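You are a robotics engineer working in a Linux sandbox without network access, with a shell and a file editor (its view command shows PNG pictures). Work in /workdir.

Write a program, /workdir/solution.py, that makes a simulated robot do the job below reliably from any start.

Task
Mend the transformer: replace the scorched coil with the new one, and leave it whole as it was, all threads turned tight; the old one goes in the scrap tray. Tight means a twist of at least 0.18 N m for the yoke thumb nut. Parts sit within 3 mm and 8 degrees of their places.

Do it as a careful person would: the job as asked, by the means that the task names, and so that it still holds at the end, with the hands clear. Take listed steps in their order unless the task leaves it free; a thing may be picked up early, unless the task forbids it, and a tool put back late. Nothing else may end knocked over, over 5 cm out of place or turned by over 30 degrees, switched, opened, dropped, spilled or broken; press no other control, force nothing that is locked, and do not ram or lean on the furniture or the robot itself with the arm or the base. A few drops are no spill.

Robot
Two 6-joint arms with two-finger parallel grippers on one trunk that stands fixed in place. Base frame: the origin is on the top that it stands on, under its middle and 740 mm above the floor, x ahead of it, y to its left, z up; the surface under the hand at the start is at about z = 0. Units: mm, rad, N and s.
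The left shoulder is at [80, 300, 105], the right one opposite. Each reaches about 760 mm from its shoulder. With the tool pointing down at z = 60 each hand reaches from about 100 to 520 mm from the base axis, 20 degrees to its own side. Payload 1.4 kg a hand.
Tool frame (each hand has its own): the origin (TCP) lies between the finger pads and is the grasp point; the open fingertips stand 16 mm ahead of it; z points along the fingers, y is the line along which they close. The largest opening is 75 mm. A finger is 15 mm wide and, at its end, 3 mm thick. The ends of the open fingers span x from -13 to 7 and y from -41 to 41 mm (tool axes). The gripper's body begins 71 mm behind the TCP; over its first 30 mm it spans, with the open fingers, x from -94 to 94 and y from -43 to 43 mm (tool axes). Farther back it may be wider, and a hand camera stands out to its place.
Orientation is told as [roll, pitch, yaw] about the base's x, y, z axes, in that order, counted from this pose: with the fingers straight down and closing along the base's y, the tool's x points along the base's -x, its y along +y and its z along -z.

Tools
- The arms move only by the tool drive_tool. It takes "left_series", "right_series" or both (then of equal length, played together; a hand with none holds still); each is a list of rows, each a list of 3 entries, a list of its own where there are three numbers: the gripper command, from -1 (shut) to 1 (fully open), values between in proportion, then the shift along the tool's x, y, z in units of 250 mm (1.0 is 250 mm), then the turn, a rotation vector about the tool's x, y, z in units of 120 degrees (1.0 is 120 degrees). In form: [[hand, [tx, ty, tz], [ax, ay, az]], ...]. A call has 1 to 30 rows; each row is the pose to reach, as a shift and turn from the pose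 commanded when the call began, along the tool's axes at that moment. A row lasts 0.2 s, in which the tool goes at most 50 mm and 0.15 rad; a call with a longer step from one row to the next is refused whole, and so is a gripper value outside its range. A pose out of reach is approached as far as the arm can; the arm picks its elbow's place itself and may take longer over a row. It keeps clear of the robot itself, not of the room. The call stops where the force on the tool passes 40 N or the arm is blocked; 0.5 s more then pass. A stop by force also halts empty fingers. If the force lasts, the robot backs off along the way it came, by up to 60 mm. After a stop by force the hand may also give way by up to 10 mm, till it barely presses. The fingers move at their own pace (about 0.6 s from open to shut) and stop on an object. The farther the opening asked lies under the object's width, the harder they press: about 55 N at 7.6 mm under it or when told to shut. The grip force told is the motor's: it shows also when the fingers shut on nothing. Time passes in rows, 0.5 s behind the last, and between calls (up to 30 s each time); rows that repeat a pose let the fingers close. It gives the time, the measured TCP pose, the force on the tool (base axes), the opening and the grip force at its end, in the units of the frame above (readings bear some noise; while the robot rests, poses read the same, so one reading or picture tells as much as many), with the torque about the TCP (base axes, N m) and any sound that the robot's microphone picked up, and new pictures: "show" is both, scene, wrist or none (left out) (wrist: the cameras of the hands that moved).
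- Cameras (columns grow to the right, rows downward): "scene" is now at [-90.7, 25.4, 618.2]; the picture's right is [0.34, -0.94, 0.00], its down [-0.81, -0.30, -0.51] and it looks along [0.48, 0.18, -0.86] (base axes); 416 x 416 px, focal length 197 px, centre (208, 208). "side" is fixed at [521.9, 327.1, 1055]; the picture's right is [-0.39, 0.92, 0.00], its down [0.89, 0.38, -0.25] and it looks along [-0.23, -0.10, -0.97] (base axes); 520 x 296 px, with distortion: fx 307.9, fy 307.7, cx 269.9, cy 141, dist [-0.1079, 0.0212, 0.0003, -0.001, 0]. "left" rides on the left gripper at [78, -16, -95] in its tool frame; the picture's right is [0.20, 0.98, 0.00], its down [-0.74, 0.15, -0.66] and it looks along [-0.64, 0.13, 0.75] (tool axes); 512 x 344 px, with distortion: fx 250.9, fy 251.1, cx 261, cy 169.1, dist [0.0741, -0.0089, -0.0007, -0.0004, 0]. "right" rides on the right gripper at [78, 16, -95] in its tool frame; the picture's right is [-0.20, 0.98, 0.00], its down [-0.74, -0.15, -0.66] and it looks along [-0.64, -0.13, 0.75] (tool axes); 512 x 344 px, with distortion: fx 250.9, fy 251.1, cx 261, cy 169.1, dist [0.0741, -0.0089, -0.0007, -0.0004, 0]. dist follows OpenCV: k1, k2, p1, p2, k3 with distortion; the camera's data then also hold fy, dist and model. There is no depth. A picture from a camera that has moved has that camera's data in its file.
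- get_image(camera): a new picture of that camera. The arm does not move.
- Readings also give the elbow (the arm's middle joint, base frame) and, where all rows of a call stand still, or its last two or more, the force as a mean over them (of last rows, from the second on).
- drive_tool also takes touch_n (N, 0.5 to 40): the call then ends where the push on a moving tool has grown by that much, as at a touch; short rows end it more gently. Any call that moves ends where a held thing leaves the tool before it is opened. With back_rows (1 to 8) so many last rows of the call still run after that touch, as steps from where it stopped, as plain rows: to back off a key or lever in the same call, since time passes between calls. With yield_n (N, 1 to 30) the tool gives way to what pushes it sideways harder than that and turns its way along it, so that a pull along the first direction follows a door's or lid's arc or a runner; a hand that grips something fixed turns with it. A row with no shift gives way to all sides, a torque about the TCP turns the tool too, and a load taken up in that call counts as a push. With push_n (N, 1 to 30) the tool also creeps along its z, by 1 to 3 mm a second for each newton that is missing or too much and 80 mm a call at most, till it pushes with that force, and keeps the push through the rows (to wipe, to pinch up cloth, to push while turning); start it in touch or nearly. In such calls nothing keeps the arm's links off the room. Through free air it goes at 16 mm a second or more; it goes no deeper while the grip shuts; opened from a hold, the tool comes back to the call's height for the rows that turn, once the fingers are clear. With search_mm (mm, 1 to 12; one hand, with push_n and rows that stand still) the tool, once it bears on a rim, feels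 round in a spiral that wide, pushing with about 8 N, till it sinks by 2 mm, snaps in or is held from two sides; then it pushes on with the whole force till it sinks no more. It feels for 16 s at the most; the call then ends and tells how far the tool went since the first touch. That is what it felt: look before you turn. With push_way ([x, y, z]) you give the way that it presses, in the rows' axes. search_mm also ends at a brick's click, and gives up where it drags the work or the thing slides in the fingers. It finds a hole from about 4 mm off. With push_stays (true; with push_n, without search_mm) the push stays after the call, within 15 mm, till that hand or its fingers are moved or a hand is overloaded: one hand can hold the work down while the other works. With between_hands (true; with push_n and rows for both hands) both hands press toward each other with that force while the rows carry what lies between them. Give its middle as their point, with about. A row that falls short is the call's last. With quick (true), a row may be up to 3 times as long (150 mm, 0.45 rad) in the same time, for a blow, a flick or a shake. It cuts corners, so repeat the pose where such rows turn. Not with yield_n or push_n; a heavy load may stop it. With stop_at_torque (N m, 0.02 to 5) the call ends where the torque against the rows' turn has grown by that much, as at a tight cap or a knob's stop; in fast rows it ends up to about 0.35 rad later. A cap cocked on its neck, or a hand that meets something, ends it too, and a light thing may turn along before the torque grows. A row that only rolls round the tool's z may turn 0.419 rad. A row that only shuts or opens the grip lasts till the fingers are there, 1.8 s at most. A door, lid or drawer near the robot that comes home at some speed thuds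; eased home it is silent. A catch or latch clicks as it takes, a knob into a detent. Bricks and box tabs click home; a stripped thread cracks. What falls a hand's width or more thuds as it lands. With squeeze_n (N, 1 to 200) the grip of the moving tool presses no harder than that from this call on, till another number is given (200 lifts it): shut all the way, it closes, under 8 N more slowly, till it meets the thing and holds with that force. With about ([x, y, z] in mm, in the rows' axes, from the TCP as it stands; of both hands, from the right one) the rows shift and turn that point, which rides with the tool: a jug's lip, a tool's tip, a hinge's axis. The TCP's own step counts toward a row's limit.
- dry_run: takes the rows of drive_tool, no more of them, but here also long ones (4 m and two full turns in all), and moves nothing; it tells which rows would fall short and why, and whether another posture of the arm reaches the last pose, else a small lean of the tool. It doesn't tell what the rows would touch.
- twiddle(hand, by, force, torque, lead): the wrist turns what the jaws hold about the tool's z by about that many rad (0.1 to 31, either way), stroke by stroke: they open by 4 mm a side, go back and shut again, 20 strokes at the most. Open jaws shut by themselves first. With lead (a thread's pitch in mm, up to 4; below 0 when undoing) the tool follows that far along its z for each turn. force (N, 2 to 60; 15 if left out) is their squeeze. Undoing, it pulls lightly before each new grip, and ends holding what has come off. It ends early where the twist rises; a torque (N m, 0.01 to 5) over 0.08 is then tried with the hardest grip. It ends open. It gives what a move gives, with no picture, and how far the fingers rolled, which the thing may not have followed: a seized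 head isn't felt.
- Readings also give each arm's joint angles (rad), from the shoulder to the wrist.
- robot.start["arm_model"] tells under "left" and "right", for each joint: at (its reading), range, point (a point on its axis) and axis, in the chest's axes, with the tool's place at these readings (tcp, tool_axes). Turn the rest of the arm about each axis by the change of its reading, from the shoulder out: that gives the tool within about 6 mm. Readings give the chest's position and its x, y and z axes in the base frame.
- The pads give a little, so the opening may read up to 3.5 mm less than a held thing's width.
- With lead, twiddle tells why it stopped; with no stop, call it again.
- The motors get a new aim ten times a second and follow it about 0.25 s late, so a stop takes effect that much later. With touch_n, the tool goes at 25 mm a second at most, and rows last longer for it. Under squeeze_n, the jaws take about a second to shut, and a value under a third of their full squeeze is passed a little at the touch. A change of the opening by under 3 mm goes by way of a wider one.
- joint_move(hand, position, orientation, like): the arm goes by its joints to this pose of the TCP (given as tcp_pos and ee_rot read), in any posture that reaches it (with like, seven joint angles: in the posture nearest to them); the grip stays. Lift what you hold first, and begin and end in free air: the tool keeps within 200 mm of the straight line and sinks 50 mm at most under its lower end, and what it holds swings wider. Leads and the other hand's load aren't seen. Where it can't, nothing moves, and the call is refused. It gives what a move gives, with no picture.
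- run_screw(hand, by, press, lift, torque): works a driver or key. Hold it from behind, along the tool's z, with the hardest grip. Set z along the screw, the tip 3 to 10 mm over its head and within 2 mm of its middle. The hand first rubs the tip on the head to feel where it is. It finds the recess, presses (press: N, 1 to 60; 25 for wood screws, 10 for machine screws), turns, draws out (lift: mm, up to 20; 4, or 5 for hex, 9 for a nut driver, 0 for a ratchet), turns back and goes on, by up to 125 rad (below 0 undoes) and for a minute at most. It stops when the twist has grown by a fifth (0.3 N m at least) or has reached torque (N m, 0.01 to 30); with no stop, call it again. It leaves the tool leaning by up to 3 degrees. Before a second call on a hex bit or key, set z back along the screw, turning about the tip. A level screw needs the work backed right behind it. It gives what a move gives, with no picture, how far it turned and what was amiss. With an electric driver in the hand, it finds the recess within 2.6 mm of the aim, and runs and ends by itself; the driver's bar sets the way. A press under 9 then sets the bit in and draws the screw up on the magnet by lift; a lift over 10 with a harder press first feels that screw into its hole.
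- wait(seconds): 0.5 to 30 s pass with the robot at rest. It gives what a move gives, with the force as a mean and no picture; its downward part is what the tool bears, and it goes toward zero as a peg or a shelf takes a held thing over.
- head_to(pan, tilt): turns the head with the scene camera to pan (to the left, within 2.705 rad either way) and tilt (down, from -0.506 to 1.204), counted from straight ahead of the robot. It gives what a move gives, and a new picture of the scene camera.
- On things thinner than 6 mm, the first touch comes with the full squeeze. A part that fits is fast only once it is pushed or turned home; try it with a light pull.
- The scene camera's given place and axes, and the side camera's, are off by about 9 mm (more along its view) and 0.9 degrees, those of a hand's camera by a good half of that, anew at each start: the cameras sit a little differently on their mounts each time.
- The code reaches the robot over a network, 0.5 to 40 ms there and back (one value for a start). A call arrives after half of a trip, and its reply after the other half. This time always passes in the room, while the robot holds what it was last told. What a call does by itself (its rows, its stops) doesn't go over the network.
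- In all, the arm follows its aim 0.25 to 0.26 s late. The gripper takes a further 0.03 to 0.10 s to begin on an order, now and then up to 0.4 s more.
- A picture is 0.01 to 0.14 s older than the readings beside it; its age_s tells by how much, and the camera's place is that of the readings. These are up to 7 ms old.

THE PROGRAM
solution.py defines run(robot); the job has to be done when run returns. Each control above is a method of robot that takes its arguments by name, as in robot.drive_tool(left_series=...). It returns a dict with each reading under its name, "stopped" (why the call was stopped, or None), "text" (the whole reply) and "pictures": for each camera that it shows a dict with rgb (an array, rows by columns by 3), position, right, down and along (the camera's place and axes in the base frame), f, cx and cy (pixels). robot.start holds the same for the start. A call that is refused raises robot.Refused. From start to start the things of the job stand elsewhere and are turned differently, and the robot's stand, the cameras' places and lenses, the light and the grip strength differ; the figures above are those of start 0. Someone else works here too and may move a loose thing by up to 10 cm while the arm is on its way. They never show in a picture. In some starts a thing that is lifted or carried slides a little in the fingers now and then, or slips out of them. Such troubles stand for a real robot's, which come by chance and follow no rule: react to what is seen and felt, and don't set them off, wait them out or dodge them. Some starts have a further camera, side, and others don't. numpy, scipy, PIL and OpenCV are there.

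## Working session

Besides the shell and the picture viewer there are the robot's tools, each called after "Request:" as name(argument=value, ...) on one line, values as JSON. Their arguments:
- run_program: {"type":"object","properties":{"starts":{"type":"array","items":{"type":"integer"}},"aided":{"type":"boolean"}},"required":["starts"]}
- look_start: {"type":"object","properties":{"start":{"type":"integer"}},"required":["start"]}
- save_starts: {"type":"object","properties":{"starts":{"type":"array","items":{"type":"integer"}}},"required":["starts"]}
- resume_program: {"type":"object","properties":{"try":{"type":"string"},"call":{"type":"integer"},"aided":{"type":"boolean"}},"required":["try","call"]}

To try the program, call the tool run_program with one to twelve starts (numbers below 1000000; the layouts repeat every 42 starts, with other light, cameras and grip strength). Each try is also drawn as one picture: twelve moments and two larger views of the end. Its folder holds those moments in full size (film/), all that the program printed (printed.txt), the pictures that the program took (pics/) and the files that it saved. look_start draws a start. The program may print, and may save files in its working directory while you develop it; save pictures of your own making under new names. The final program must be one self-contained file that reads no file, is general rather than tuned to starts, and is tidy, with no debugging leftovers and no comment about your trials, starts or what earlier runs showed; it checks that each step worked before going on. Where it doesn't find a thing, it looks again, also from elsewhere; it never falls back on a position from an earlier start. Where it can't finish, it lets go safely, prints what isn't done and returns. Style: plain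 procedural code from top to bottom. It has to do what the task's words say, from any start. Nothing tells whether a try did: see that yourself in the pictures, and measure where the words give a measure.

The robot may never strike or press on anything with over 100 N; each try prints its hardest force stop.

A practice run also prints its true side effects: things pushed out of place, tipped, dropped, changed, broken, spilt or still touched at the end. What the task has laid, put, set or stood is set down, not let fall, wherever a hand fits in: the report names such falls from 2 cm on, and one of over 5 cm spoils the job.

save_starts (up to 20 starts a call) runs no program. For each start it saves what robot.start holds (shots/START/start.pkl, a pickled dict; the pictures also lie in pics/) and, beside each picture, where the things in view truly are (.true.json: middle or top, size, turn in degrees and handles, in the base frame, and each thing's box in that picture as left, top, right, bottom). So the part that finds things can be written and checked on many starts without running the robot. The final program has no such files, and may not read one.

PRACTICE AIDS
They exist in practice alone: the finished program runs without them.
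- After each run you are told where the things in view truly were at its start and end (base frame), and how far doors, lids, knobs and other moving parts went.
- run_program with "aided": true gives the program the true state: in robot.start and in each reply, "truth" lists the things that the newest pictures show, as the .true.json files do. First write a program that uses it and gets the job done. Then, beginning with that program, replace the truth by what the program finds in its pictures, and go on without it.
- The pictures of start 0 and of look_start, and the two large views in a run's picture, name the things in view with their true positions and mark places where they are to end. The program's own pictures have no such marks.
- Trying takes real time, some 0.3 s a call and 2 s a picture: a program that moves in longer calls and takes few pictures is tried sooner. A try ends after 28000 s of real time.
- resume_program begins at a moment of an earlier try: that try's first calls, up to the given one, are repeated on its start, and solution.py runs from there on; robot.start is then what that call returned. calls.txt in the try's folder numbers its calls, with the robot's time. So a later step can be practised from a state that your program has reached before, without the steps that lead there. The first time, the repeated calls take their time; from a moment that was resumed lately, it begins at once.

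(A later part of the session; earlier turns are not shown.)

```bash
cd /workdir && wc -l src/* && cat src/a_geom.py src/b_shapes.py src/c_parts.py
```

```text
   77 src/a_geom.py
   66 src/b_shapes.py
  174 src/c_parts.py
  218 src/d_vision.py
  301 src/e_arm.py
  434 src/f_look.py
  147 src/g_plan.py
  445 src/h_work.py
 1862 total
from functools import lru_cache

import cv2
import numpy as np
from numpy.linalg import inv, norm
from scipy.linalg import block_diag
from scipy.spatial import ConvexHull
from scipy.spatial.transform import Rotation

UP = np.array([0.0, 0.0, 1.0])
DOWN_AXES = np.diag([-1.0, 1.0, -1.0])
RANDOM = np.random.default_rng(0)


class Setback(Exception):
    """A step didn't work."""


# ---------------------------------------------------------------- poses (4 x 4 matrices, mm)

def pose(place=(0, 0, 0), axes=np.eye(3)):
    m = np.eye(4)
    m[:3, :3], m[:3, 3] = axes, place
    return m


def turn(vector):
    return cv2.Rodrigues(np.array(vector, float))[0]


def turn_of(axes):
    return Rotation.from_matrix(axes).as_rotvec()


def twist(six):
    return pose(six[:3], turn(six[3:]))


def twist_of(m):
    return np.r_[m[:3, 3], turn_of(m[:3, :3])]


def adjoint(m):
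    """Changes twists from the axes of the pose `m` to the axes in which `m` is given."""
    return np.block([[m[:3, :3], np.cross(m[:3, 3], m[:3, :3].T).T], [np.zeros((3, 3)), m[:3, :3]]])


def flat(x, y, z=0.0, yaw=0.0):
    return pose((x, y, z), turn(UP * yaw))


def yaw_of(m):
    return np.arctan2(m[1, 0] - m[0, 1], m[0, 0] + m[1, 1])


def lean_of(m):
    return np.arccos(np.clip(m[2, 2], -1, 1))


def carry(m, points):
    return points @ m[:3, :3].T + m[:3, 3]


def lifted(place, height):
    return pose(UP * height) @ place


def apart(one, other):
    return norm(one[:2, 3] - other[:2, 3])


def heading(angle):
    return np.array([np.cos(angle), np.sin(angle), 0.0])


def wrap(angle, period=2 * np.pi):
    return (angle + period / 2) % period - period / 2


# ---------------------------------------------------------------- shapes, built from convex solids

# The paints that pictures are sorted into. METAL stands for iron or steel.
BENCH, PLATE, BRASS, RED, BLUE, BROWN, COPPER, IRON, STEEL, FINGER, HOLE, OTHER, METAL = range(13)


def solid(corners, paint, step=2.5):
    """A convex solid: its face planes, and points along its edges with the two faces that meet there."""
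    corners = np.array(corners, float)
    hull = ConvexHull(corners)
    edges = []
    for i, beside in enumerate(hull.neighbors):
        for k, j in enumerate(beside):
            one, other = hull.equations[i, :3], hull.equations[j, :3]
            a, b = corners[np.delete(hull.simplices[i], k)]
            if i < j and one @ other < 0.9999 and norm(b - a) > 0.3:
                count = max(1, round(norm(b - a) / step))
                edges += [np.r_[a + (b - a) * (n + 0.5) / count, (b - a) / norm(b - a), one, other]
                          for n in range(count)]
    return np.unique(hull.equations.round(5), axis=0), np.array(edges), paint


def box(x, y, half_x, half_y, low, high, paint, step=2.5):
    return solid([(x + i * half_x, y + j * half_y, z) for i in (-1, 1) for j in (-1, 1) for z in (low, high)],
                 paint, step)


def drum(x, y, rings, paint, sides):
    """A round solid, given by the radius and height of its rings."""
    return solid([heading(2 * np.pi * k / sides) * radius / np.cos(np.pi / sides) ** (2 / 3) + (x, y, z)
                  for k in range(sides) for radius, z in rings], paint, 2.0)


def disc(x, y, radius, z, paint=HOLE):
    return drum(x, y, [(radius, z), (radius, z + 0.1)], paint, 12)


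def moved(solids, m):
    axes = m[:3, :3]
    return [(np.c_[planes[:, :3] @ axes.T, planes[:, 3] - planes[:, :3] @ axes.T @ m[:3, 3]],
             np.c_[carry(m, edges[:, :3]), edges[:, 3:] @ np.kron(np.eye(3), axes.T)], paint)
            for planes, edges, paint in solids]


def shape(solids, dots=()):
    edges = np.vstack([s[1] for s in solids])
    return {"planes": np.vstack([s[0] for s in solids]),
            "first": np.cumsum([0] + [len(s[0]) for s in solids[:-1]]),
            "edges": edges, "dots": np.array(dots, float), "size": edges[:, :3].max(0),
            "owner": np.concatenate([np.full(len(s[1]), i) for i, s in enumerate(solids)]),
            "paints": np.array([s[2] for s in solids])}


def lowest(body, place):
    return carry(place, body["edges"][:, :3])[:, 2].min()


def clearance(bodies, points):
    """About how far each point is from the nearest of these shapes, given with their places."""
    least = np.full(len(points), np.inf)
    for body, place in bodies:
        heights = body["planes"][:, :3] @ carry(inv(place), points).T + body["planes"][:, 3:]
        least = np.minimum(least, np.maximum.reduceat(heights, body["first"]).min(0))
    return least
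# Each paint's brightness, redness and blueness relative to the bench: middle and spread.
PAINT_TONES = [((-0.05, 0.0, 0.0), (0.25, 0.035, 0.03)),
               ((-0.56, 0.14, 0.19), (0.27, 0.05, 0.06)),
               ((-0.45, 0.36, -0.6), (0.4, 0.1, 0.17)),
               ((-0.8, 1.15, 0.04), (0.35, 0.25, 0.1)),
               ((-0.65, -0.28, 0.72), (0.35, 0.2, 0.17)),
               ((-1.22, 0.31, 0.04), (0.35, 0.07, 0.06)),
               ((-0.85, 0.7, -0.4), (0.35, 0.17, 0.2)),
               ((-1.0, 0.13, 0.06), (0.3, 0.08, 0.05)),
               ((-0.12, 0.19, 0.09), (0.35, 0.045, 0.04)),
               ((-1.17, 0.13, 0.04), (0.25, 0.055, 0.04)),
               ((-1.85, 0.3, -0.1), (0.5, 0.2, 0.35)),
               ((-0.5, 0.3, 0.1), (0.9, 0.6, 0.6))]

# The transformer's own axes: x along its plate toward the scorched coil, z up from the bench.
STUD_X, STUD_TOP, LEG_X, LEG_TOP, COIL_SEAT, STRAP_TOP = 88.0, 114.0, 39.0, 79.0, 33.0, 103.0
PLATE_TOP, COIL_HEIGHT, NUT_HEIGHT, YOKE_HEIGHT, TRAY_FLOOR = 8.3, 44.0, 16.0, 24.0, 4.0
PITCH, THREAD = 1.0, 6.0  # a nut's rise in one turn, and the rise at which it leaves the thread
LEAD = PITCH / (2 * np.pi)

# A finger from its tip back: z, its near and far x, its inner and outer y beyond half the opening.
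FINGER_RINGS = [(13.8, 6.7, -3.8, -0.15, 2.45), (4, 7.4, -12.8, -0.2, 3.8), (-13.3, 7.3, -27.4, 0.4, 6.9),
                (-32, 8, -44, 1.5, 13.9), (-43, 8, -66, 1.5, 19.6), (-50.5, 8, -96, 1.5, 23.5),
                (-62, 8, -96, 2.5, 24.5)]


def coil_solids(paint):
    top = COIL_HEIGHT
    winding = [(i * a, j * b, z) for a, b in ((23, 17), (17, 23)) for i in (-1, 1) for j in (-1, 1)
               for z in (2, top - 2)]
    return [box(0, 0, 25, 25, 0, 2, paint), box(0, 0, 25, 25, top - 2, top, paint), solid(winding, OTHER, 30),
            box(0, 0, 15.5, 15.5, top, top + 0.1, HOLE), box(0, 0, 15.5, 15.5, -0.1, 0, HOLE)]


def nut_solids():
    head = [(12.3, 4.5), (13, 5.2), (13, NUT_HEIGHT - 0.7), (12.3, NUT_HEIGHT)]
    return [drum(0, 0, head, BRASS, 24), drum(0, 0, [(7, 0), (7, 4.5)], BRASS, 12),
            disc(0, 0, 3.3, NUT_HEIGHT), disc(0, 0, 3.3, -0.1)]


def yoke_solids(rest):
    """The yoke's steel strap is bright only where it faces up; its upright faces mirror the bench."""
    low, top = YOKE_HEIGHT - 4, YOKE_HEIGHT
    strap = {"upright": [box(0, 0, 100, 11.9, top - 0.4, top, STEEL), box(0, 0, 100, 11.9, low, top - 0.4, OTHER, 30)],
             "on its side": [box(0, y, 100, 0.2, low, top, METAL) for y in (-11.7, 11.7)]
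             + [box(0, 0, 100, 11.5, low, top, BENCH, 30)],
             "upside down": [box(0, 0, 100, 11.9, low, low + 0.4, METAL), box(0, 0, 100, 11.9, low + 0.4, top, OTHER, 30)]}
    return strap[rest] + [box(0, 0, 53.2, 14, 0, low, IRON if rest == "upright" else METAL)]


def tray_solids():
    return ([box(0, 0, 75, 60, 0, TRAY_FLOOR, RED)] + [box(x, 0, 2.5, 60, 0, 40, RED) for x in (-72.5, 72.5)]
            + [box(0, y, 75, 2.5, 0, 40, RED) for y in (-57.5, 57.5)])


def core_solids():
    solids = [box(0, 0, 109.3, 54.8, 0, PLATE_TOP, PLATE, 3.5), box(0, 0, 58, 25, PLATE_TOP, COIL_SEAT, OTHER, 30)]
    for side, paint in ((-1, RED), (1, BLUE)):
        solids += [disc(side * LEG_X, -40, 7, PLATE_TOP, paint),
                   drum(side * STUD_X, 0, [(3, PLATE_TOP), (3, STUD_TOP)], OTHER, 8),
                   box(side * LEG_X, 0, 13.8, 13.8, COIL_SEAT, LEG_TOP, IRON)]
    return solids + moved(coil_solids(RED), pose((-LEG_X, 0, COIL_SEAT)))


def finger_solids(gap, grow=0.0):
    """The fingers and their racks in the tool frame; grown, they serve as a mask."""
    solids = []
    for side in (-1, 1):
        rings = [[(x, side * (gap / 2 + y), z + grow) for x in (near + grow, far - grow)
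                  for y in (inner - grow, outer + grow)] for z, near, far, inner, outer in FINGER_RINGS]
        solids += [solid(rings[k] + rings[k + 1], OTHER if grow or k > 2 else FINGER, 1.5) for k in range(6)]
    return solids + [box(-13, gap / 2 - 8, 17 + grow, 33 + grow, -75, -61 + grow, OTHER, 30),
                     box(-13, 0, 14, 50, -90, -68 + grow, OTHER, 30)]


@lru_cache
def fingers(gap, grow=0.0):
    return shape(finger_solids(gap, grow))


@lru_cache
def gripper(gap):
    """The whole hand: the fingers, the body, the wrist, and the camera on its boom."""
    return shape(finger_solids(gap) + [box(-43, 0, 51, 43, -90, -62, OTHER), box(-44, 0, 30, 30, -190, -90, OTHER),
                                       box(25, 0, 45, 20, -115, -103, OTHER), box(81, 0, 17, 38, -122, -85, OTHER)])


# paints, mark, spot: the colours by which a thing is spotted, their middle and their rough radius; turns: in how
# many positions it looks the same; rests: the rolls about its x at which it may lie after a fall; sway: whether it
# is also sought at slants between those; width, grip: what the fingers span, and the height of the grasp point;
# middle: the height about which it is gripped when it lies askew; seat: its place on the transformer; entry: how
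# far above that it meets the leg or the studs.
COIL = {"mark": (0, 0, 38), "spot": 18, "turns": 4, "rests": (0, np.pi / 2), "sway": 1, "width": 50, "grip": 36,
        "middle": 22, "seat": pose((LEG_X, 0, COIL_SEAT)), "entry": LEG_TOP - COIL_SEAT}
NUT = {"solids": nut_solids(), "paints": [BRASS], "mark": (0, 0, 13), "spot": 9, "turns": 12,
       "rests": (0, 0.7, np.pi / 2, 2.6, np.pi), "sway": 0, "width": 26, "grip": 20, "middle": 10,
       "thread": THREAD, "entry": STUD_TOP - STRAP_TOP - THREAD}
YOKE = {"solids": yoke_solids("upright"), "toppled": [shape(yoke_solids(rest)) for rest in ("on its side", "upside down")],
        "dots": [(x, 0, YOKE_HEIGHT + 1) for x in (-30, 30)], "paints": [METAL], "mark": (0, 0, 20), "spot": 35,
        "turns": 2, "rests": (0, np.pi / 2, np.pi), "sway": 1, "width": 28, "grip": 21, "middle": 12,
        "seat": pose((0, 0, LEG_TOP)), "entry": STUD_TOP - STRAP_TOP + 4}
THINGS = {"transformer": {"solids": core_solids(), "paints": [RED], "mark": (-LEG_X, 0, 60), "spot": 18, "turns": 1},
          "tray": {"solids": tray_solids(), "paints": [RED], "mark": (0, 0, 20), "spot": 40, "turns": 2},
          "first nut": {**NUT, "seat": pose((STUD_X, 0, STRAP_TOP))},
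          "second nut": {**NUT, "seat": pose((-STUD_X, 0, STRAP_TOP))},
          "yoke": YOKE,
          "old coil": {**COIL, "solids": coil_solids(BROWN), "paints": [BROWN]},
          "new coil": {**COIL, "solids": coil_solids(BLUE), "paints": [BLUE]}}


def make_things():
    """The things of the job. A part has a "place" of its own, or a "rise" and a "play" on the transformer."""
    things = {name: {**thing, "name": name, "body": shape(thing["solids"], thing.get("dots", ())), "place": None,
                     "missing": False, "fallen": False, "tight": False, "rise": None, "play": np.eye(4)}
              for name, thing in THINGS.items()}
    for name in ("first nut", "second nut", "yoke", "old coil"):
        things[name]["rise"] = 0.0
    return things


def mounted(thing):
    return thing["rise"] is not None


def on_core(part):
    return part["seat"] @ lifted(part["play"], part["rise"])


def looks(thing, place):
    """A thing's shape as it looks at this pose."""
    rest = 0 if place is None else round(lean_of(place) / (np.pi / 2))
    return thing["toppled"][rest - 1] if rest and "toppled" in thing else thing["body"]


def body_of(things, thing, without=None):
    """A thing's shape; the transformer's includes the parts that are on it."""
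    if thing["name"] != "transformer":
        return looks(thing, thing["place"])
    solids = thing["solids"] + [one for part in things.values() if mounted(part) and part is not without
                                for one in moved(part["solids"], on_core(part))]
    return shape([one for one in solids if one[2] != HOLE])


def place_of(things, thing):
    return things["transformer"]["place"] @ on_core(thing) if mounted(thing) else thing["place"]


def surroundings(things, without=None):
    """The shapes and places of the things that are known to stand on the bench."""
    return [(body_of(things, thing, without), thing["place"]) for thing in things.values()
            if thing["place"] is not None and not thing["missing"] and thing is not without]


def rolled(part, roll):
    """Turns a part about the line along its x through its middle."""
    return pose(UP * part["middle"], turn((roll, 0, 0))) @ pose(-UP * part["middle"])


def lying(part, roll):
    """A part's pose when it lies on the bench at this roll, its middle over the origin."""
    return lifted(rolled(part, roll), -lowest(part["body"], rolled(part, roll)))


def turnings(place, count):
    return [place @ flat(0, 0, 0, 2 * np.pi * k / count) for k in range(count)]


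def settled(thing, place):
    """A seen pose, levelled unless the thing lies askew; then the one that looks the same and has its x most level."""
    if thing["turns"] == 4 and lean_of(place) > np.pi / 2:
        place = place @ rolled(thing, np.pi)
    if not thing["fallen"] or lean_of(place) * thing["body"]["size"][0] < 2.5:
        return flat(*place[:3, 3], yaw_of(place))
    return min(turnings(place, 180 if "thread" in thing else thing["turns"]), key=lambda turned: abs(turned[2, 0]))
```

```bash
cd /workdir && cat src/d_vision.py
```

```text
# ---------------------------------------------------------------- pictures

def project(view, points):
    """Pixels of points given in the camera's axes."""
    depth = np.maximum(points[..., 2], 1.0)
    x, y = points[..., 0] / depth, points[..., 1] / depth
    k1, k2, p1, p2, k3 = view["dist"]
    r = np.minimum(x * x + y * y, 2.5)
    gain = 1 + r * (k1 + r * (k2 + r * k3))
    return np.stack([view["cx"] + view["f"] * (x * gain + 2 * p1 * x * y + p2 * (r + 2 * x * x)),
                     view["cy"] + view["fy"] * (y * gain + 2 * p2 * x * y + p1 * (r + 2 * y * y))], -1)


def within(view, pixels, rim=0):
    height, width = view["rgb"].shape[:2]
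    return np.all((pixels >= rim) & (pixels <= np.array([width, height]) - 1 - rim), axis=-1)


def read(image, pixels):
    pixels = pixels.astype(np.float32)
    return cv2.remap(image, pixels[..., 0], pixels[..., 1], cv2.INTER_LINEAR, borderMode=cv2.BORDER_REPLICATE)


def tones(rgb):
    """Each pixel's brightness, redness and blueness, as logarithms relative to the green bench."""
    log = np.log(cv2.GaussianBlur(rgb, (0, 0), 0.7) + 8)
    tone = np.stack([log.mean(2), log[..., 0] - log[..., 1], log[..., 2] - log[..., 1]], -1)
    bench = np.array([4.85, -0.29, -0.15])
    for spread in (2.0, 1.3, 1.0):
        near = np.all(np.abs(tone - bench) < np.array([0.4, 0.08, 0.06]) * spread, -1) & (tone[..., 1] < -0.14)
        if near.sum() > 1500:
            bench = np.median(tone[near], 0)
    return (tone - bench).astype(np.float32)


def camera_pose(picture):
    axes = np.array([picture[k] for k in ("right", "down", "along")]).T
    return pose(picture["position"], Rotation.from_matrix(axes).as_matrix())


def make_view(picture):
    """A picture with its lens, its camera's pose and, for each paint, how well each pixel matches it."""
    rgb = picture["rgb"].astype(np.float32)
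    tone = tones(rgb)
    likely = np.zeros((METAL + 1,) + rgb.shape[:2], np.float32)
    for paint, (middle, spread) in enumerate(PAINT_TONES):
        off = (((tone - np.float32(middle)) / np.float32(spread)) ** 2).sum(-1)
        likely[paint] = (1 + off / 8) ** -5.5 / np.prod(spread)
    likely /= likely.sum(0)
    likely[METAL] = likely[IRON] + likely[STEEL]
    return {"rgb": rgb, "paint": likely, "camera": camera_pose(picture),
            "f": picture["f"], "fy": picture.get("fy", picture["f"]), "cx": picture["cx"], "cy": picture["cy"],
            "dist": np.array(picture.get("dist", np.zeros(5)), float)}


# ---------------------------------------------------------------- fitting a shape's outline to a picture

def cast(body, seen, rays):
    """How far along each ray (camera's axes) a shape at the pose `seen` is hit, and which of its solids."""
    normals = (body["planes"][:, :3] @ seen[:3, :3].T).astype(np.float32)
    height = (body["planes"][:, 3] - normals @ seen[:3, 3]).astype(np.float32)
    slope = normals @ rays.T.astype(np.float32)
    slope[np.abs(slope) < 1e-6] = 1e-6
    reach = -height[:, None] / slope
    enter = np.maximum.reduceat(np.where(slope < 0, reach, 0), body["first"])
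    leave = np.minimum.reduceat(np.where(slope > 0, reach, np.inf), body["first"])
    enter[enter >= leave] = np.inf
    return enter.min(0), enter.argmin(0)


def outline(view, body, seen, others):
    """The shape's visible outline: points, a way outward from each, and the paints inside and outside."""
    points, along, one, other = (body["edges"][:, k:k + 3] for k in (0, 3, 6, 9))
    look = points - inv(seen)[:3, 3]
    ahead = carry(seen, points)
    keep = ((one * look).sum(1) * (other * look).sum(1) < 0) & (ahead[:, 2] > 20)
    keep &= within(view, project(view, ahead), 4) & (norm(ahead[:, :2], axis=1) < 1.5 * ahead[:, 2])
    points, ahead, owner = points[keep], ahead[keep], body["owner"][keep]
    outward = np.cross(along[keep], look[keep])
    outward *= (np.sign((outward * (one + other)[keep]).sum(1)) / norm(outward, axis=1))[:, None]
    outward *= ahead[:, 2:] / view["f"]
    rays = np.vstack([carry(seen, points + outward * k) for k in (-2.0, -0.3, 0.8, 2.0)])
    depth, hit = cast(body, seen, rays)
    paint = np.where(np.isfinite(depth), body["paints"][hit], BENCH)
    for other_body, other_seen in others:
        other_depth, other_hit = cast(other_body, other_seen, rays)
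        nearer = other_depth < depth
        paint[nearer], depth[nearer], hit[nearer] = other_body["paints"][other_hit[nearer]], other_depth[nearer], -1
    paint, hit, depth = paint.reshape(4, -1), hit.reshape(4, -1), depth.reshape(4, -1)
    keep = (hit[1] == owner) & np.isfinite(depth[1]) & (depth[2] > 0.98)
    keep &= (paint[0] == paint[1]) & (paint[2] == paint[3]) & (paint[1] != paint[2])
    keep &= (paint[1] != OTHER) & (paint[2] != OTHER)
    return points[keep], outward[keep], paint[1][keep], paint[2][keep]


def contrast(maps, inner, outer, at_inner, at_outer):
    """From -1 to 1: how well the pixels on the two sides of outline points have the paints expected."""
    height, width = maps.shape[1:]

    def lead(pixels):
        x = np.clip(np.rint(pixels[..., 0]).astype(int), 0, width - 1)
        y = np.clip(np.rint(pixels[..., 1]).astype(int), 0, height - 1)
        return maps[inner, y, x] - maps[outer, y, x]
    return (lead(at_inner) - lead(at_outer)) / 2


def rough_fit(view, body, seen, others, spread, levels=(6.0, 4.0, 2.5, 1.5), tries=500):
    """Search poses round `seen`; the columns of `spread` are its likely errors (twists in the shape's axes)."""
    guess, middle, width = seen, np.zeros(spread.shape[1]), np.eye(spread.shape[1])
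    for blur in levels:
        maps = np.array([cv2.GaussianBlur(m, (0, 0), blur * 0.7) for m in view["paint"]])
        points, outward, inner, outer = outline(view, body, seen, others)
        if len(points) < 12:
            break
        pick = RANDOM.permutation(len(points))[:220]
        points, outward, inner, outer = points[pick], outward[pick], inner[pick], outer[pick]
        sides = np.vstack([points - outward * (1 + blur / 2), points + outward * (1 + blur / 2)])
        for _ in range(3):
            draws = middle + RANDOM.normal(size=(tries, len(middle))) @ width.T
            moves = draws @ spread.T
            turned = sides @ Rotation.from_rotvec(moves[:, 3:]).as_matrix().transpose(0, 2, 1)
            pixels = project(view, carry(guess, turned + moves[:, None, :3]))
            match = contrast(maps, inner, outer, pixels[:, :len(points)], pixels[:, len(points):]).mean(1)
            best = draws[np.argsort(0.002 * (draws ** 2).sum(1) - match)[:tries // 16]]
            middle = best.mean(0)
            width = np.linalg.cholesky(np.cov(best.T) * 1.4 + width @ width.T * 0.08)
        seen = guess @ twist(spread @ middle)
    return seen


def measure_edges(view, body, seen, others, reach):
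    """For each outline point: the offset of the picture's edge (px), its weight, and its change with a twist."""
    points, outward, inner, outer = outline(view, body, seen, others)
    if len(points) < 8:
        return np.zeros(0), np.zeros(0), np.zeros((0, 6))
    pixels = project(view, carry(seen, points))
    slope = np.stack([project(view, carry(seen, points + 0.01 * e)) - pixels for e in np.eye(3)], 1) / 0.01
    along = np.einsum("nk,nkp->np", np.cross(outward, points - inv(seen)[:3, 3]), slope)
    normal = along[:, ::-1] * (1, -1) / norm(along, axis=1)[:, None]
    normal *= np.sign((np.einsum("nk,nkp->np", outward, slope) * normal).sum(1))[:, None]
    steps = np.arange(-reach - 1.5, reach + 1.6, 0.5)
    line = pixels[:, None] + normal[:, None] * steps[None, :, None]
    beside = normal[:, None, ::-1] * (1, -1)
    colours = sum(read(view["rgb"], line + beside * k) for k in (-1, 0, 1)) / 3
    steep = norm(colours[:, 4:] - colours[:, :-4], axis=2)
    line, steps = line[:, 3:-3], steps[3:-3]
    before, here, after = steep[:, :-2], steep[:, 1:-1], steep[:, 2:]
    fits = contrast(view["paint"], inner[:, None], outer[:, None], line - 2.5 * normal[:, None],
                    line + 2.5 * normal[:, None])
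    merit = np.where((here >= before) & (here > after), here / (here + 25) * np.clip(fits + 0.15, 0, 0.8), 0)
    rows, best = np.arange(len(points)), (merit * np.exp(-(steps / reach) ** 2)).argmax(1)
    before, here, after = before[rows, best], here[rows, best], after[rows, best]
    offset = steps[best] + 0.25 * np.clip((before - after) / np.minimum(before - 2 * here + after, -1e-3), -1, 1)
    shift = np.einsum("nkp,np->nk", slope, normal)
    return offset, merit[rows, best] / 0.6, np.c_[shift, np.cross(points, shift)]


def measure_dots(view, body, seen, others, reach):
    """The same for the dark dots on a shape's top, which are sought along its x. Their offsets count in 6 px."""
    offset, merit, change = [], [], []
    window = np.mgrid[-2 * reach - 4:2 * reach + 4.1:0.25, -5:5.1:0.25, 0:1][..., 0].transpose(1, 2, 0)
    for dot in body["dots"]:
        ahead, pixels = carry(seen, dot), project(view, carry(seen, dot + window))
        hidden = any(cast(*other, ahead[None])[0] < 0.99 for other in others + [(body, seen)])
        if hidden or not within(view, pixels).all():
            continue
        patch = cv2.GaussianBlur(np.log(read(view["rgb"], pixels).mean(2) + 8), (0, 0), 4)
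        xx, yy, xy = (cv2.Sobel(patch, -1, *order)[16:-16, 14:-14] for order in ((2, 0), (0, 2), (1, 1)))
        darkness = 4 * np.sqrt(np.maximum(xx * yy - xy ** 2, 0)) * (xx > 0)
        pixel = project(view, ahead)
        slope = np.array([project(view, carry(seen, dot + 0.01 * e)) - pixel for e in np.eye(3)]).T / 0.06
        offset += list((pixels[16:-16, 14:-14].reshape(-1, 2)[darkness.argmax()] - pixel) / 6)
        merit += [250 * (darkness.max() > 0.04)] * 2
        change += list(np.c_[slope, np.cross(dot, slope)])
    return np.array(offset), np.array(merit), np.reshape(change, (-1, 6))


def fine_fit(view, body, seen, others, spread, guess=None, reaches=(5, 4, 3, 2, 2)):
    """Refine a pose on the picture's edges. Gives it, the share of the outline found, and its information."""
    guess = seen if guess is None else guess
    amount = np.linalg.pinv(spread) @ twist_of(inv(guess) @ seen)
    for reach in reaches:
        edges = measure_edges(view, body, seen, others, reach)
        if not len(edges[0]):
            return seen, 0.0, np.zeros((6, 6))
        offset, merit, change = map(np.concatenate, zip(edges, measure_dots(view, body, seen, others, reach)))
        step, slope = np.zeros(len(amount)), change @ spread
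        for _ in range(4):
            miss = offset - slope @ step
            weight = 0.6 * merit / (1 + (miss / (0.3 * reach)) ** 2) ** 2
            step = np.linalg.solve(slope.T * weight @ slope + np.eye(len(step)), slope.T * weight @ offset - amount)
        amount = amount + step
        seen = guess @ twist(spread @ amount)
    found = np.mean(np.minimum(merit * 3, 1) * (np.abs(miss) < 1.0))
    return seen, found, change.T * weight @ change


def match(view, body, seen, others):
    """From 0 to 1: how well the picture has the shape's paints where they would show, and the bench round them."""
    ahead = carry(seen, body["edges"][::5, :3])
    ways = ahead[:, :2] / np.maximum(ahead[:, 2:], 20)
    steps = np.linspace(-0.12, 1.12, 26)
    rays = np.stack(np.meshgrid(steps, steps), -1).reshape(-1, 2) * np.ptp(ways, axis=0) + ways.min(0)
    rays = np.c_[rays, np.ones(len(rays))]
    depth, hit = cast(body, seen, rays)
    paint, pixels = np.where(np.isfinite(depth), body["paints"][hit], BENCH), project(view, rays)
    shown = within(view, pixels) & (norm(rays, axis=1) < 1.8)
    for other_body, other_seen in others:
        shown &= cast(other_body, other_seen, rays)[0] >= depth
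    if shown[paint != BENCH].sum() < 0.45 * (paint != BENCH).sum():
        return 0.0
    shown &= (paint != OTHER) & (paint != HOLE)
    paint, (x, y) = paint[shown], np.rint(pixels[shown]).astype(int).T
    counts, likely = np.bincount(paint, minlength=1), np.bincount(paint, view["paint"][paint, y, x], minlength=1)
    weights = np.minimum(counts, 40) / max(1, np.minimum(counts, 40).sum())
    return np.exp(weights @ np.log(likely / np.maximum(counts, 1) + 0.03)) if len(paint) > 40 else 0.0
```

```bash
cd /workdir && cat src/e_arm.py
```

```text
# ---------------------------------------------------------------- the arms

JOINTS = [0, 1, 3, 4, 5, 6]
TRAIL = np.array([4, 6, 8, 5, 3, 6]) / 1000  # how far friction makes each joint trail its command, rad
SAFE_HEIGHT = 138.0
WRIST = np.array([-44.0, 0.0, -135.0])
# The outermost points of the open hand, in tool axes: fingertips, fingers, their bases and the camera.
HAND = np.array([(x, side * y, z) for side in (-1, 1) for x, y, z in (
    (7, 42, 16), (-13, 42, 16), (-35, 52, -20), (8, 62, -50), (-45, 62, -50), (-96, 62, -50), (-94, 20, -62),
    (55, 20, -103), (98, 30, -85))], float)


def make_arms(robot):
    left, right = make_arm(robot, "left"), make_arm(robot, "right")
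    left["mate"], right["mate"] = right, left
    return [left, right]


def make_arm(robot, name):
    """An arm's model and state. "pose" is where the tool truly is, "aim" its command as the robot reckons."""
    start = robot.start
    model, chest = start["arm_model"][name], np.array(start["chest position"])
    axes = np.array(model["axis"])[JOINTS]
    arm = {"robot": robot, "name": name, "range": np.array(model["range"])[JOINTS],
           "at": np.array(model["at"])[JOINTS], "points": np.array(model["point"])[JOINTS] + chest,
           "axes": axes / norm(axes, axis=1)[:, None],
           "tool": pose(model["tcp"] + chest, Rotation.from_matrix(np.array(model["tool_axes"]).T).as_matrix()),
           "offset": np.zeros(6), "sag": np.zeros(6), "grip": 1.0, "load": None, "views": [], "tried": [],
           "mate": None, "in_the_way": False,
           "landmark": None, "anchor": None, "doubt": np.diag(np.square([0.01, 0.015, 0.015, 0.03, 0.03, 0.04])),
           "crowding": np.zeros(CELLS.shape[:3], np.float32)}
    take_reading(arm, start)
    arm["aim"] = arm["read"]
    arm["mount"] = inv(arm["read"]) @ camera_pose(start["pictures"][name])
    arm["base"] = arm["points"][0] * (1, 1, 0)
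    return arm


def forward(arm, joints):
    """The tool's pose at these joint angles, and how it moves with each of them."""
    m, points, axes = np.eye(4), [], []
    for point, axis, angle in zip(arm["points"], arm["axes"], joints - arm["at"]):
        points.append(carry(m, point))
        axes.append(m[:3, :3] @ axis)
        spin = turn(axis * angle)
        m = m @ pose(point - spin @ point, spin)
    m = m @ arm["tool"]
    return m, np.c_[np.cross(axes, m[:3, 3] - points), axes].T


def solve(arm, target, joints):
    """The joint angles near `joints` that come closest to this pose, and by how much they miss it."""
    for _ in range(20):
        m, slope = forward(arm, joints)
        miss = np.r_[target[:3, 3] - m[:3, 3], 200 * cv2.Rodrigues(target[:3, :3] @ m[:3, :3].T)[0][:, 0]]
        if norm(miss) < 0.02:
            break
        slope[3:] *= 200
        step = np.linalg.solve(slope.T @ slope + 10 * np.eye(6), slope.T @ miss)
        joints = joints + step * min(1, 0.5 / np.abs(step).max())
    return joints, norm(miss)


def azimuth(arm, place):
    way = place[:3, 3] - arm["base"]
    return np.arctan2(way[1], way[0])


def radius(arm, place):
    return norm(place[:2, 3] - arm["base"][:2])


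def posture(arm, target):
    """The joint readings, elbow up, at which the tool truly has this pose, and their room to the joints' ends."""
    way = azimuth(arm, target)
    roll = wrap(yaw_of(target[:3, :3] @ DOWN_AXES) - way) * -np.sign(arm["axes"][5] @ arm["tool"][:3, 2])
    joints, miss = solve(arm, target, np.array([way * arm["axes"][0, 2], 0.3, 1.3, 1.3, 1.57, roll]))
    joints = joints - arm["offset"]
    room = min(np.min(joints - arm["range"][:, 0]), np.min(arm["range"][:, 1] - joints), 2.6 - joints[2])
    return joints, room if miss < 0.1 else -1.0


def in_reach(arm, *targets):
    return all(posture(arm, target)[1] > 0.03 for target in targets)


def take_reading(arm, reply):
    name = arm["name"]
    axes = Rotation.from_euler("xyz", reply[name + "_ee_rot"]).as_matrix() @ DOWN_AXES
    arm["read"] = pose(reply[name + "_tcp_pos"], axes)
    arm["joints"] = solve(arm, arm["read"], np.array(reply[name + "_joint angles"])[JOINTS])[0]
    arm["pose"] = forward(arm, arm["joints"] + arm["offset"])[0]
    arm["force"], arm["torque"] = np.array(reply[name + "_contact_force"]), np.array(reply[name + "_torque"])
    arm["gap"], arm["stopped"] = reply[name + "_finger_gap"], reply.get("stopped")
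    arm["elbow"] = np.array(reply[name + "_elbow"])
    if "commanded pose is now" in reply["text"]:
        arm["aim"] = arm["read"]


def drive(arm, aims, gap=None, show="none", **options):
    """Play a row for each of these commanded poses."""
    if gap is not None:
        arm["grip"] = gap / 37.5 - 1
    steps = [twist_of(inv(arm["aim"]) @ aim) for aim in aims]
    rows = [[arm["grip"], (step[:3] / 250).tolist(), (step[3:] / (2 * np.pi / 3)).tolist()] for step in steps]
    try:
        reply = arm["robot"].drive_tool(**{arm["name"] + "_series": rows}, show=show, **options)
    except arm["robot"].Refused as refusal:
        raise Setback(f"a move was refused: {refusal}") from refusal
    arm["aim"] = aims[-1]
    take_reading(arm, reply)
    if arm["load"] and arm["gap"] < arm["load"]["thing"]["width"] - 10:
        load, arm["load"] = arm["load"], None
        load["thing"].update(place=arm["pose"] @ load["in_hand"], missing=True, fallen=True)
        arm["sag"] = load["sag"]
        raise Setback(f"the {load['thing']['name']} slipped out of the fingers")
    return reply


def set_gap(arm, gap):
    drive(arm, [arm["aim"]], min(gap, 75))


def lead(arm, postures):
    """Commands for a run of joint readings, each joint led by as much as it is going to trail."""
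    last, way, aims = arm["joints"], np.zeros(6), []
    for joints in postures:
        way = np.clip(way + (joints - last) / 0.003, -1, 1)
        command = np.clip(joints + arm["sag"] + TRAIL * way, arm["range"][:, 0] + 0.003, arm["range"][:, 1] - 0.003)
        aims.append(forward(arm, command)[0])
        last = joints
    return aims


def between(one, other, share):
    return one @ twist(twist_of(inv(one) @ other) * share)


def row_count(one, other, step, spin):
    way = twist_of(inv(one) @ other)
    return max(1, int(np.ceil(max(norm(way[:3]) / step, norm(way[3:]) / spin))))


def rows_through(arm, postures):
    """Commands that lead through these joint readings in steps of the length allowed."""
    aims, last = [], arm["aim"]
    for aim in lead(arm, postures):
        count = row_count(last, aim, 48, 0.145)
        aims += [between(last, aim, (k + 1) / count) for k in range(count)]
        last = aim
    return aims


def follow(arm, postures, rest=1, free=True):
    """Run through these joint readings. In free air, learn from where the arm ends how much it sags."""
    aims = rows_through(arm, postures)
    aims += aims[-1:] * rest
    for first in range(0, len(aims), 30):
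        text = drive(arm, aims[first:first + 30])["text"]
        if arm["stopped"]:
            raise Setback(f"the {arm['name']} arm was stopped: {arm['stopped']}")
    short = norm((forward(arm, postures[-1])[0] - arm["read"])[:3, 3])
    if "would meet" in text and short > 5:
        arm["mate"]["in_the_way"] = "other arm" in text
        raise Setback(f"the robot is in the way of its {arm['name']} arm")
    if free and norm(arm["force"]) > 15 and short > 10:
        raise Setback(f"the {arm['name']} arm has met something")
    if free:
        arm["sag"] = np.clip(arm["sag"] + 0.4 * np.clip(postures[-1] - arm["joints"], -0.03, 0.03), -0.05, 0.05)


def gripping(height, yaw, tilt=0.0):
    """The tool's pose on an upright thing, its pads upright too; `tilt` points the fingers forward."""
    return pose(UP * (height + 2 * tilt), turn(UP * yaw) @ DOWN_AXES @ turn((0, -tilt, 0)))


def backed(hand, length):
    """The tool's pose drawn back along its fingers."""
    return hand @ pose(-UP * length)


def leaned(arm, place, lean):
    """The same pose with the fingers leaning away from the arm's base."""
    return pose(place[:3, 3], turn(heading(azimuth(arm, place) - np.pi / 2) * lean) @ place[:3, :3])


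def eased(arm, place):
    """The same pose, leaned as little as it takes to bring it into reach."""
    for lean in np.arange(0, 0.9, 0.015):
        if posture(arm, leaned(arm, place, lean))[1] > 0.015:
            return leaned(arm, place, lean)
    return place


def move(arm, target, step=10.0, free=True):
    """Go straight to a true pose."""
    count = max(2, row_count(arm["pose"], target, step, 0.1))
    postures = [posture(arm, eased(arm, between(arm["pose"], target, (k + 1) / count)))[0] for k in range(count)]
    if np.abs(np.diff([arm["joints"]] + postures, axis=0)).max() > 0.6:
        raise Setback(f"the {arm['name']} arm has no straight way to its goal")
    follow(arm, postures, free=free)


def touch_down(arm, target, press=5.0, farthest=20.0):
    """Lower the hand till something bears it, with about `press` N; `target` is where that is expected."""
    depth = press
    move(arm, lifted(target, -depth), 5, free=False)
    while arm["pose"][2, 3] - target[2, 3] + depth < press - 1 and depth < farthest:
        depth += 3
        move(arm, lifted(target, -depth), 5, free=False)


def relax(arm):
    """Command the pose that the arm has, so that it presses on nothing."""
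    drive(arm, rows_through(arm, [arm["joints"]]))


# ---------------------------------------------------------------- keeping clear of the room

CELL, LEVEL = 10.0, 30.0
CELLS = np.mgrid[0:300:LEVEL, -300:900:CELL, -900:900:CELL].transpose(1, 2, 3, 0)[..., [1, 2, 0]]


def update_map(arm, things):
    """How crowded the space is with unknown things, from 0 to 1. What the camera has seen the bench through is
    free, and so is all above it."""
    free = (norm(CELLS[..., :2] - arm["base"][:2], axis=-1) < 150) & (CELLS[..., 2] > 60)
    for view in arm["views"]:
        ahead = carry(inv(view["camera"]), CELLS)
        pixels = project(view, ahead)
        shown = within(view, pixels) & (norm(ahead[..., :2], axis=-1) < 1.5 * ahead[..., 2])
        bench = cv2.erode(cv2.blur(view["paint"][BENCH], (3, 3)), np.ones((3, 3))) > 0.6
        free[shown] |= bench[tuple(np.rint(pixels[shown]).astype(int).T[::-1])]
    free = np.logical_or.accumulate(free)
    homes = [(thing["body"], thing["home"]) for thing in things.values() if "home" in thing]
    for body, place in surroundings(things) + homes:
        over = np.all(np.abs(carry(inv(place), CELLS[0])[..., :2]) < body["size"][:2] + 8, axis=-1)
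        free[:, over] = True
    mate = arm["mate"]
    wrist = carry(mate["pose"], WRIST)
    for point in np.vstack([np.linspace(mate["elbow"], end, 7) for end in (mate["base"], wrist)] + [carry(mate["pose"], HAND)]):
        free &= ((CELLS - point) ** 2).sum(-1) > 55 ** 2
    arm["crowding"] = np.array([0.7 * cv2.GaussianBlur(level, (0, 0), 1.5) + 0.3 * cv2.GaussianBlur(level, (0, 0), 4.5)
                                for level in np.float32(~free)])


def crowding(arm, points):
    cells = ((points - CELLS[0, 0, 0] + (CELL / 2, CELL / 2, -10)) / (CELL, CELL, LEVEL)).astype(int)[:, [2, 0, 1]]
    return arm["crowding"][tuple(np.clip(cells, 0, np.array(CELLS.shape[:3]) - 1).T)]


def hand_points(arm, hand):
    """The outermost points of the hand and of the wrist's housing, with the tool at this pose."""
    wrist = pose(carry(hand, WRIST))
    outward = heading(azimuth(arm, wrist))
    return np.vstack([carry(hand, HAND), wrist[:3, 3] + outward * 60, wrist[:3, 3] + outward * 95])


def underside(arm, hand):
    """The height of the lowest point of the hand and its load."""
    load, low = arm["load"], carry(hand, HAND)[:, 2].min()
    return min(low, lowest(load["thing"]["body"], hand @ load["in_hand"])) if load else low


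def aloft(arm, place, farthest=np.inf):
    """A pose above `place` that is clear of the things on the bench, leaned and drawn in as far as that takes."""
    for lean in np.arange(0, 0.9, 0.05):
        drawn_in = max(0, radius(arm, place) - farthest, 400 * (lean - 0.4))
        above = leaned(arm, pose(-heading(azimuth(arm, place)) * drawn_in) @ place, lean)
        above = lifted(above, max(0, SAFE_HEIGHT - underside(arm, above)))
        if in_reach(arm, above):
            break
    return above


def route(arm, stations):
    """Joint readings that lead through these poses."""
    postures, joints, place = [], arm["joints"], arm["pose"]
    for station in stations:
        goal = posture(arm, station)[0]
        count = max(row_count(place, station, 35, 0.13), int(np.abs(goal - joints).max() / 0.13) + 1)
        postures += [joints + (goal - joints) * (k + 1) / count for k in range(count)]
        joints, place = goal, station
    return postures


def travel(arm, target):
    """Go up, round the arm's base as far drawn in as the room asks, and down to a true pose."""
    def cost(postures):
        hands = [forward(arm, joints + arm["offset"])[0] for joints in postures]
        return 0.02 * len(hands) + np.sum([crowding(arm, hand_points(arm, hand)).sum() ** 2 for hand in hands])

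    if posture(arm, target)[1] < -0.3:
        raise Setback(f"the {arm['name']} arm doesn't reach its goal")
    up, down, routes = [aloft(arm, arm["pose"])], [aloft(arm, target)], []
    for farthest in (None, 300, 220, 140):
        detour = [aloft(arm, place, farthest) for place in (arm["pose"], target)] if farthest else []
        routes.append(route(arm, [station for station in up + detour + down if in_reach(arm, station)] + [target]))
    follow(arm, min(routes, key=cost), rest=2)
```

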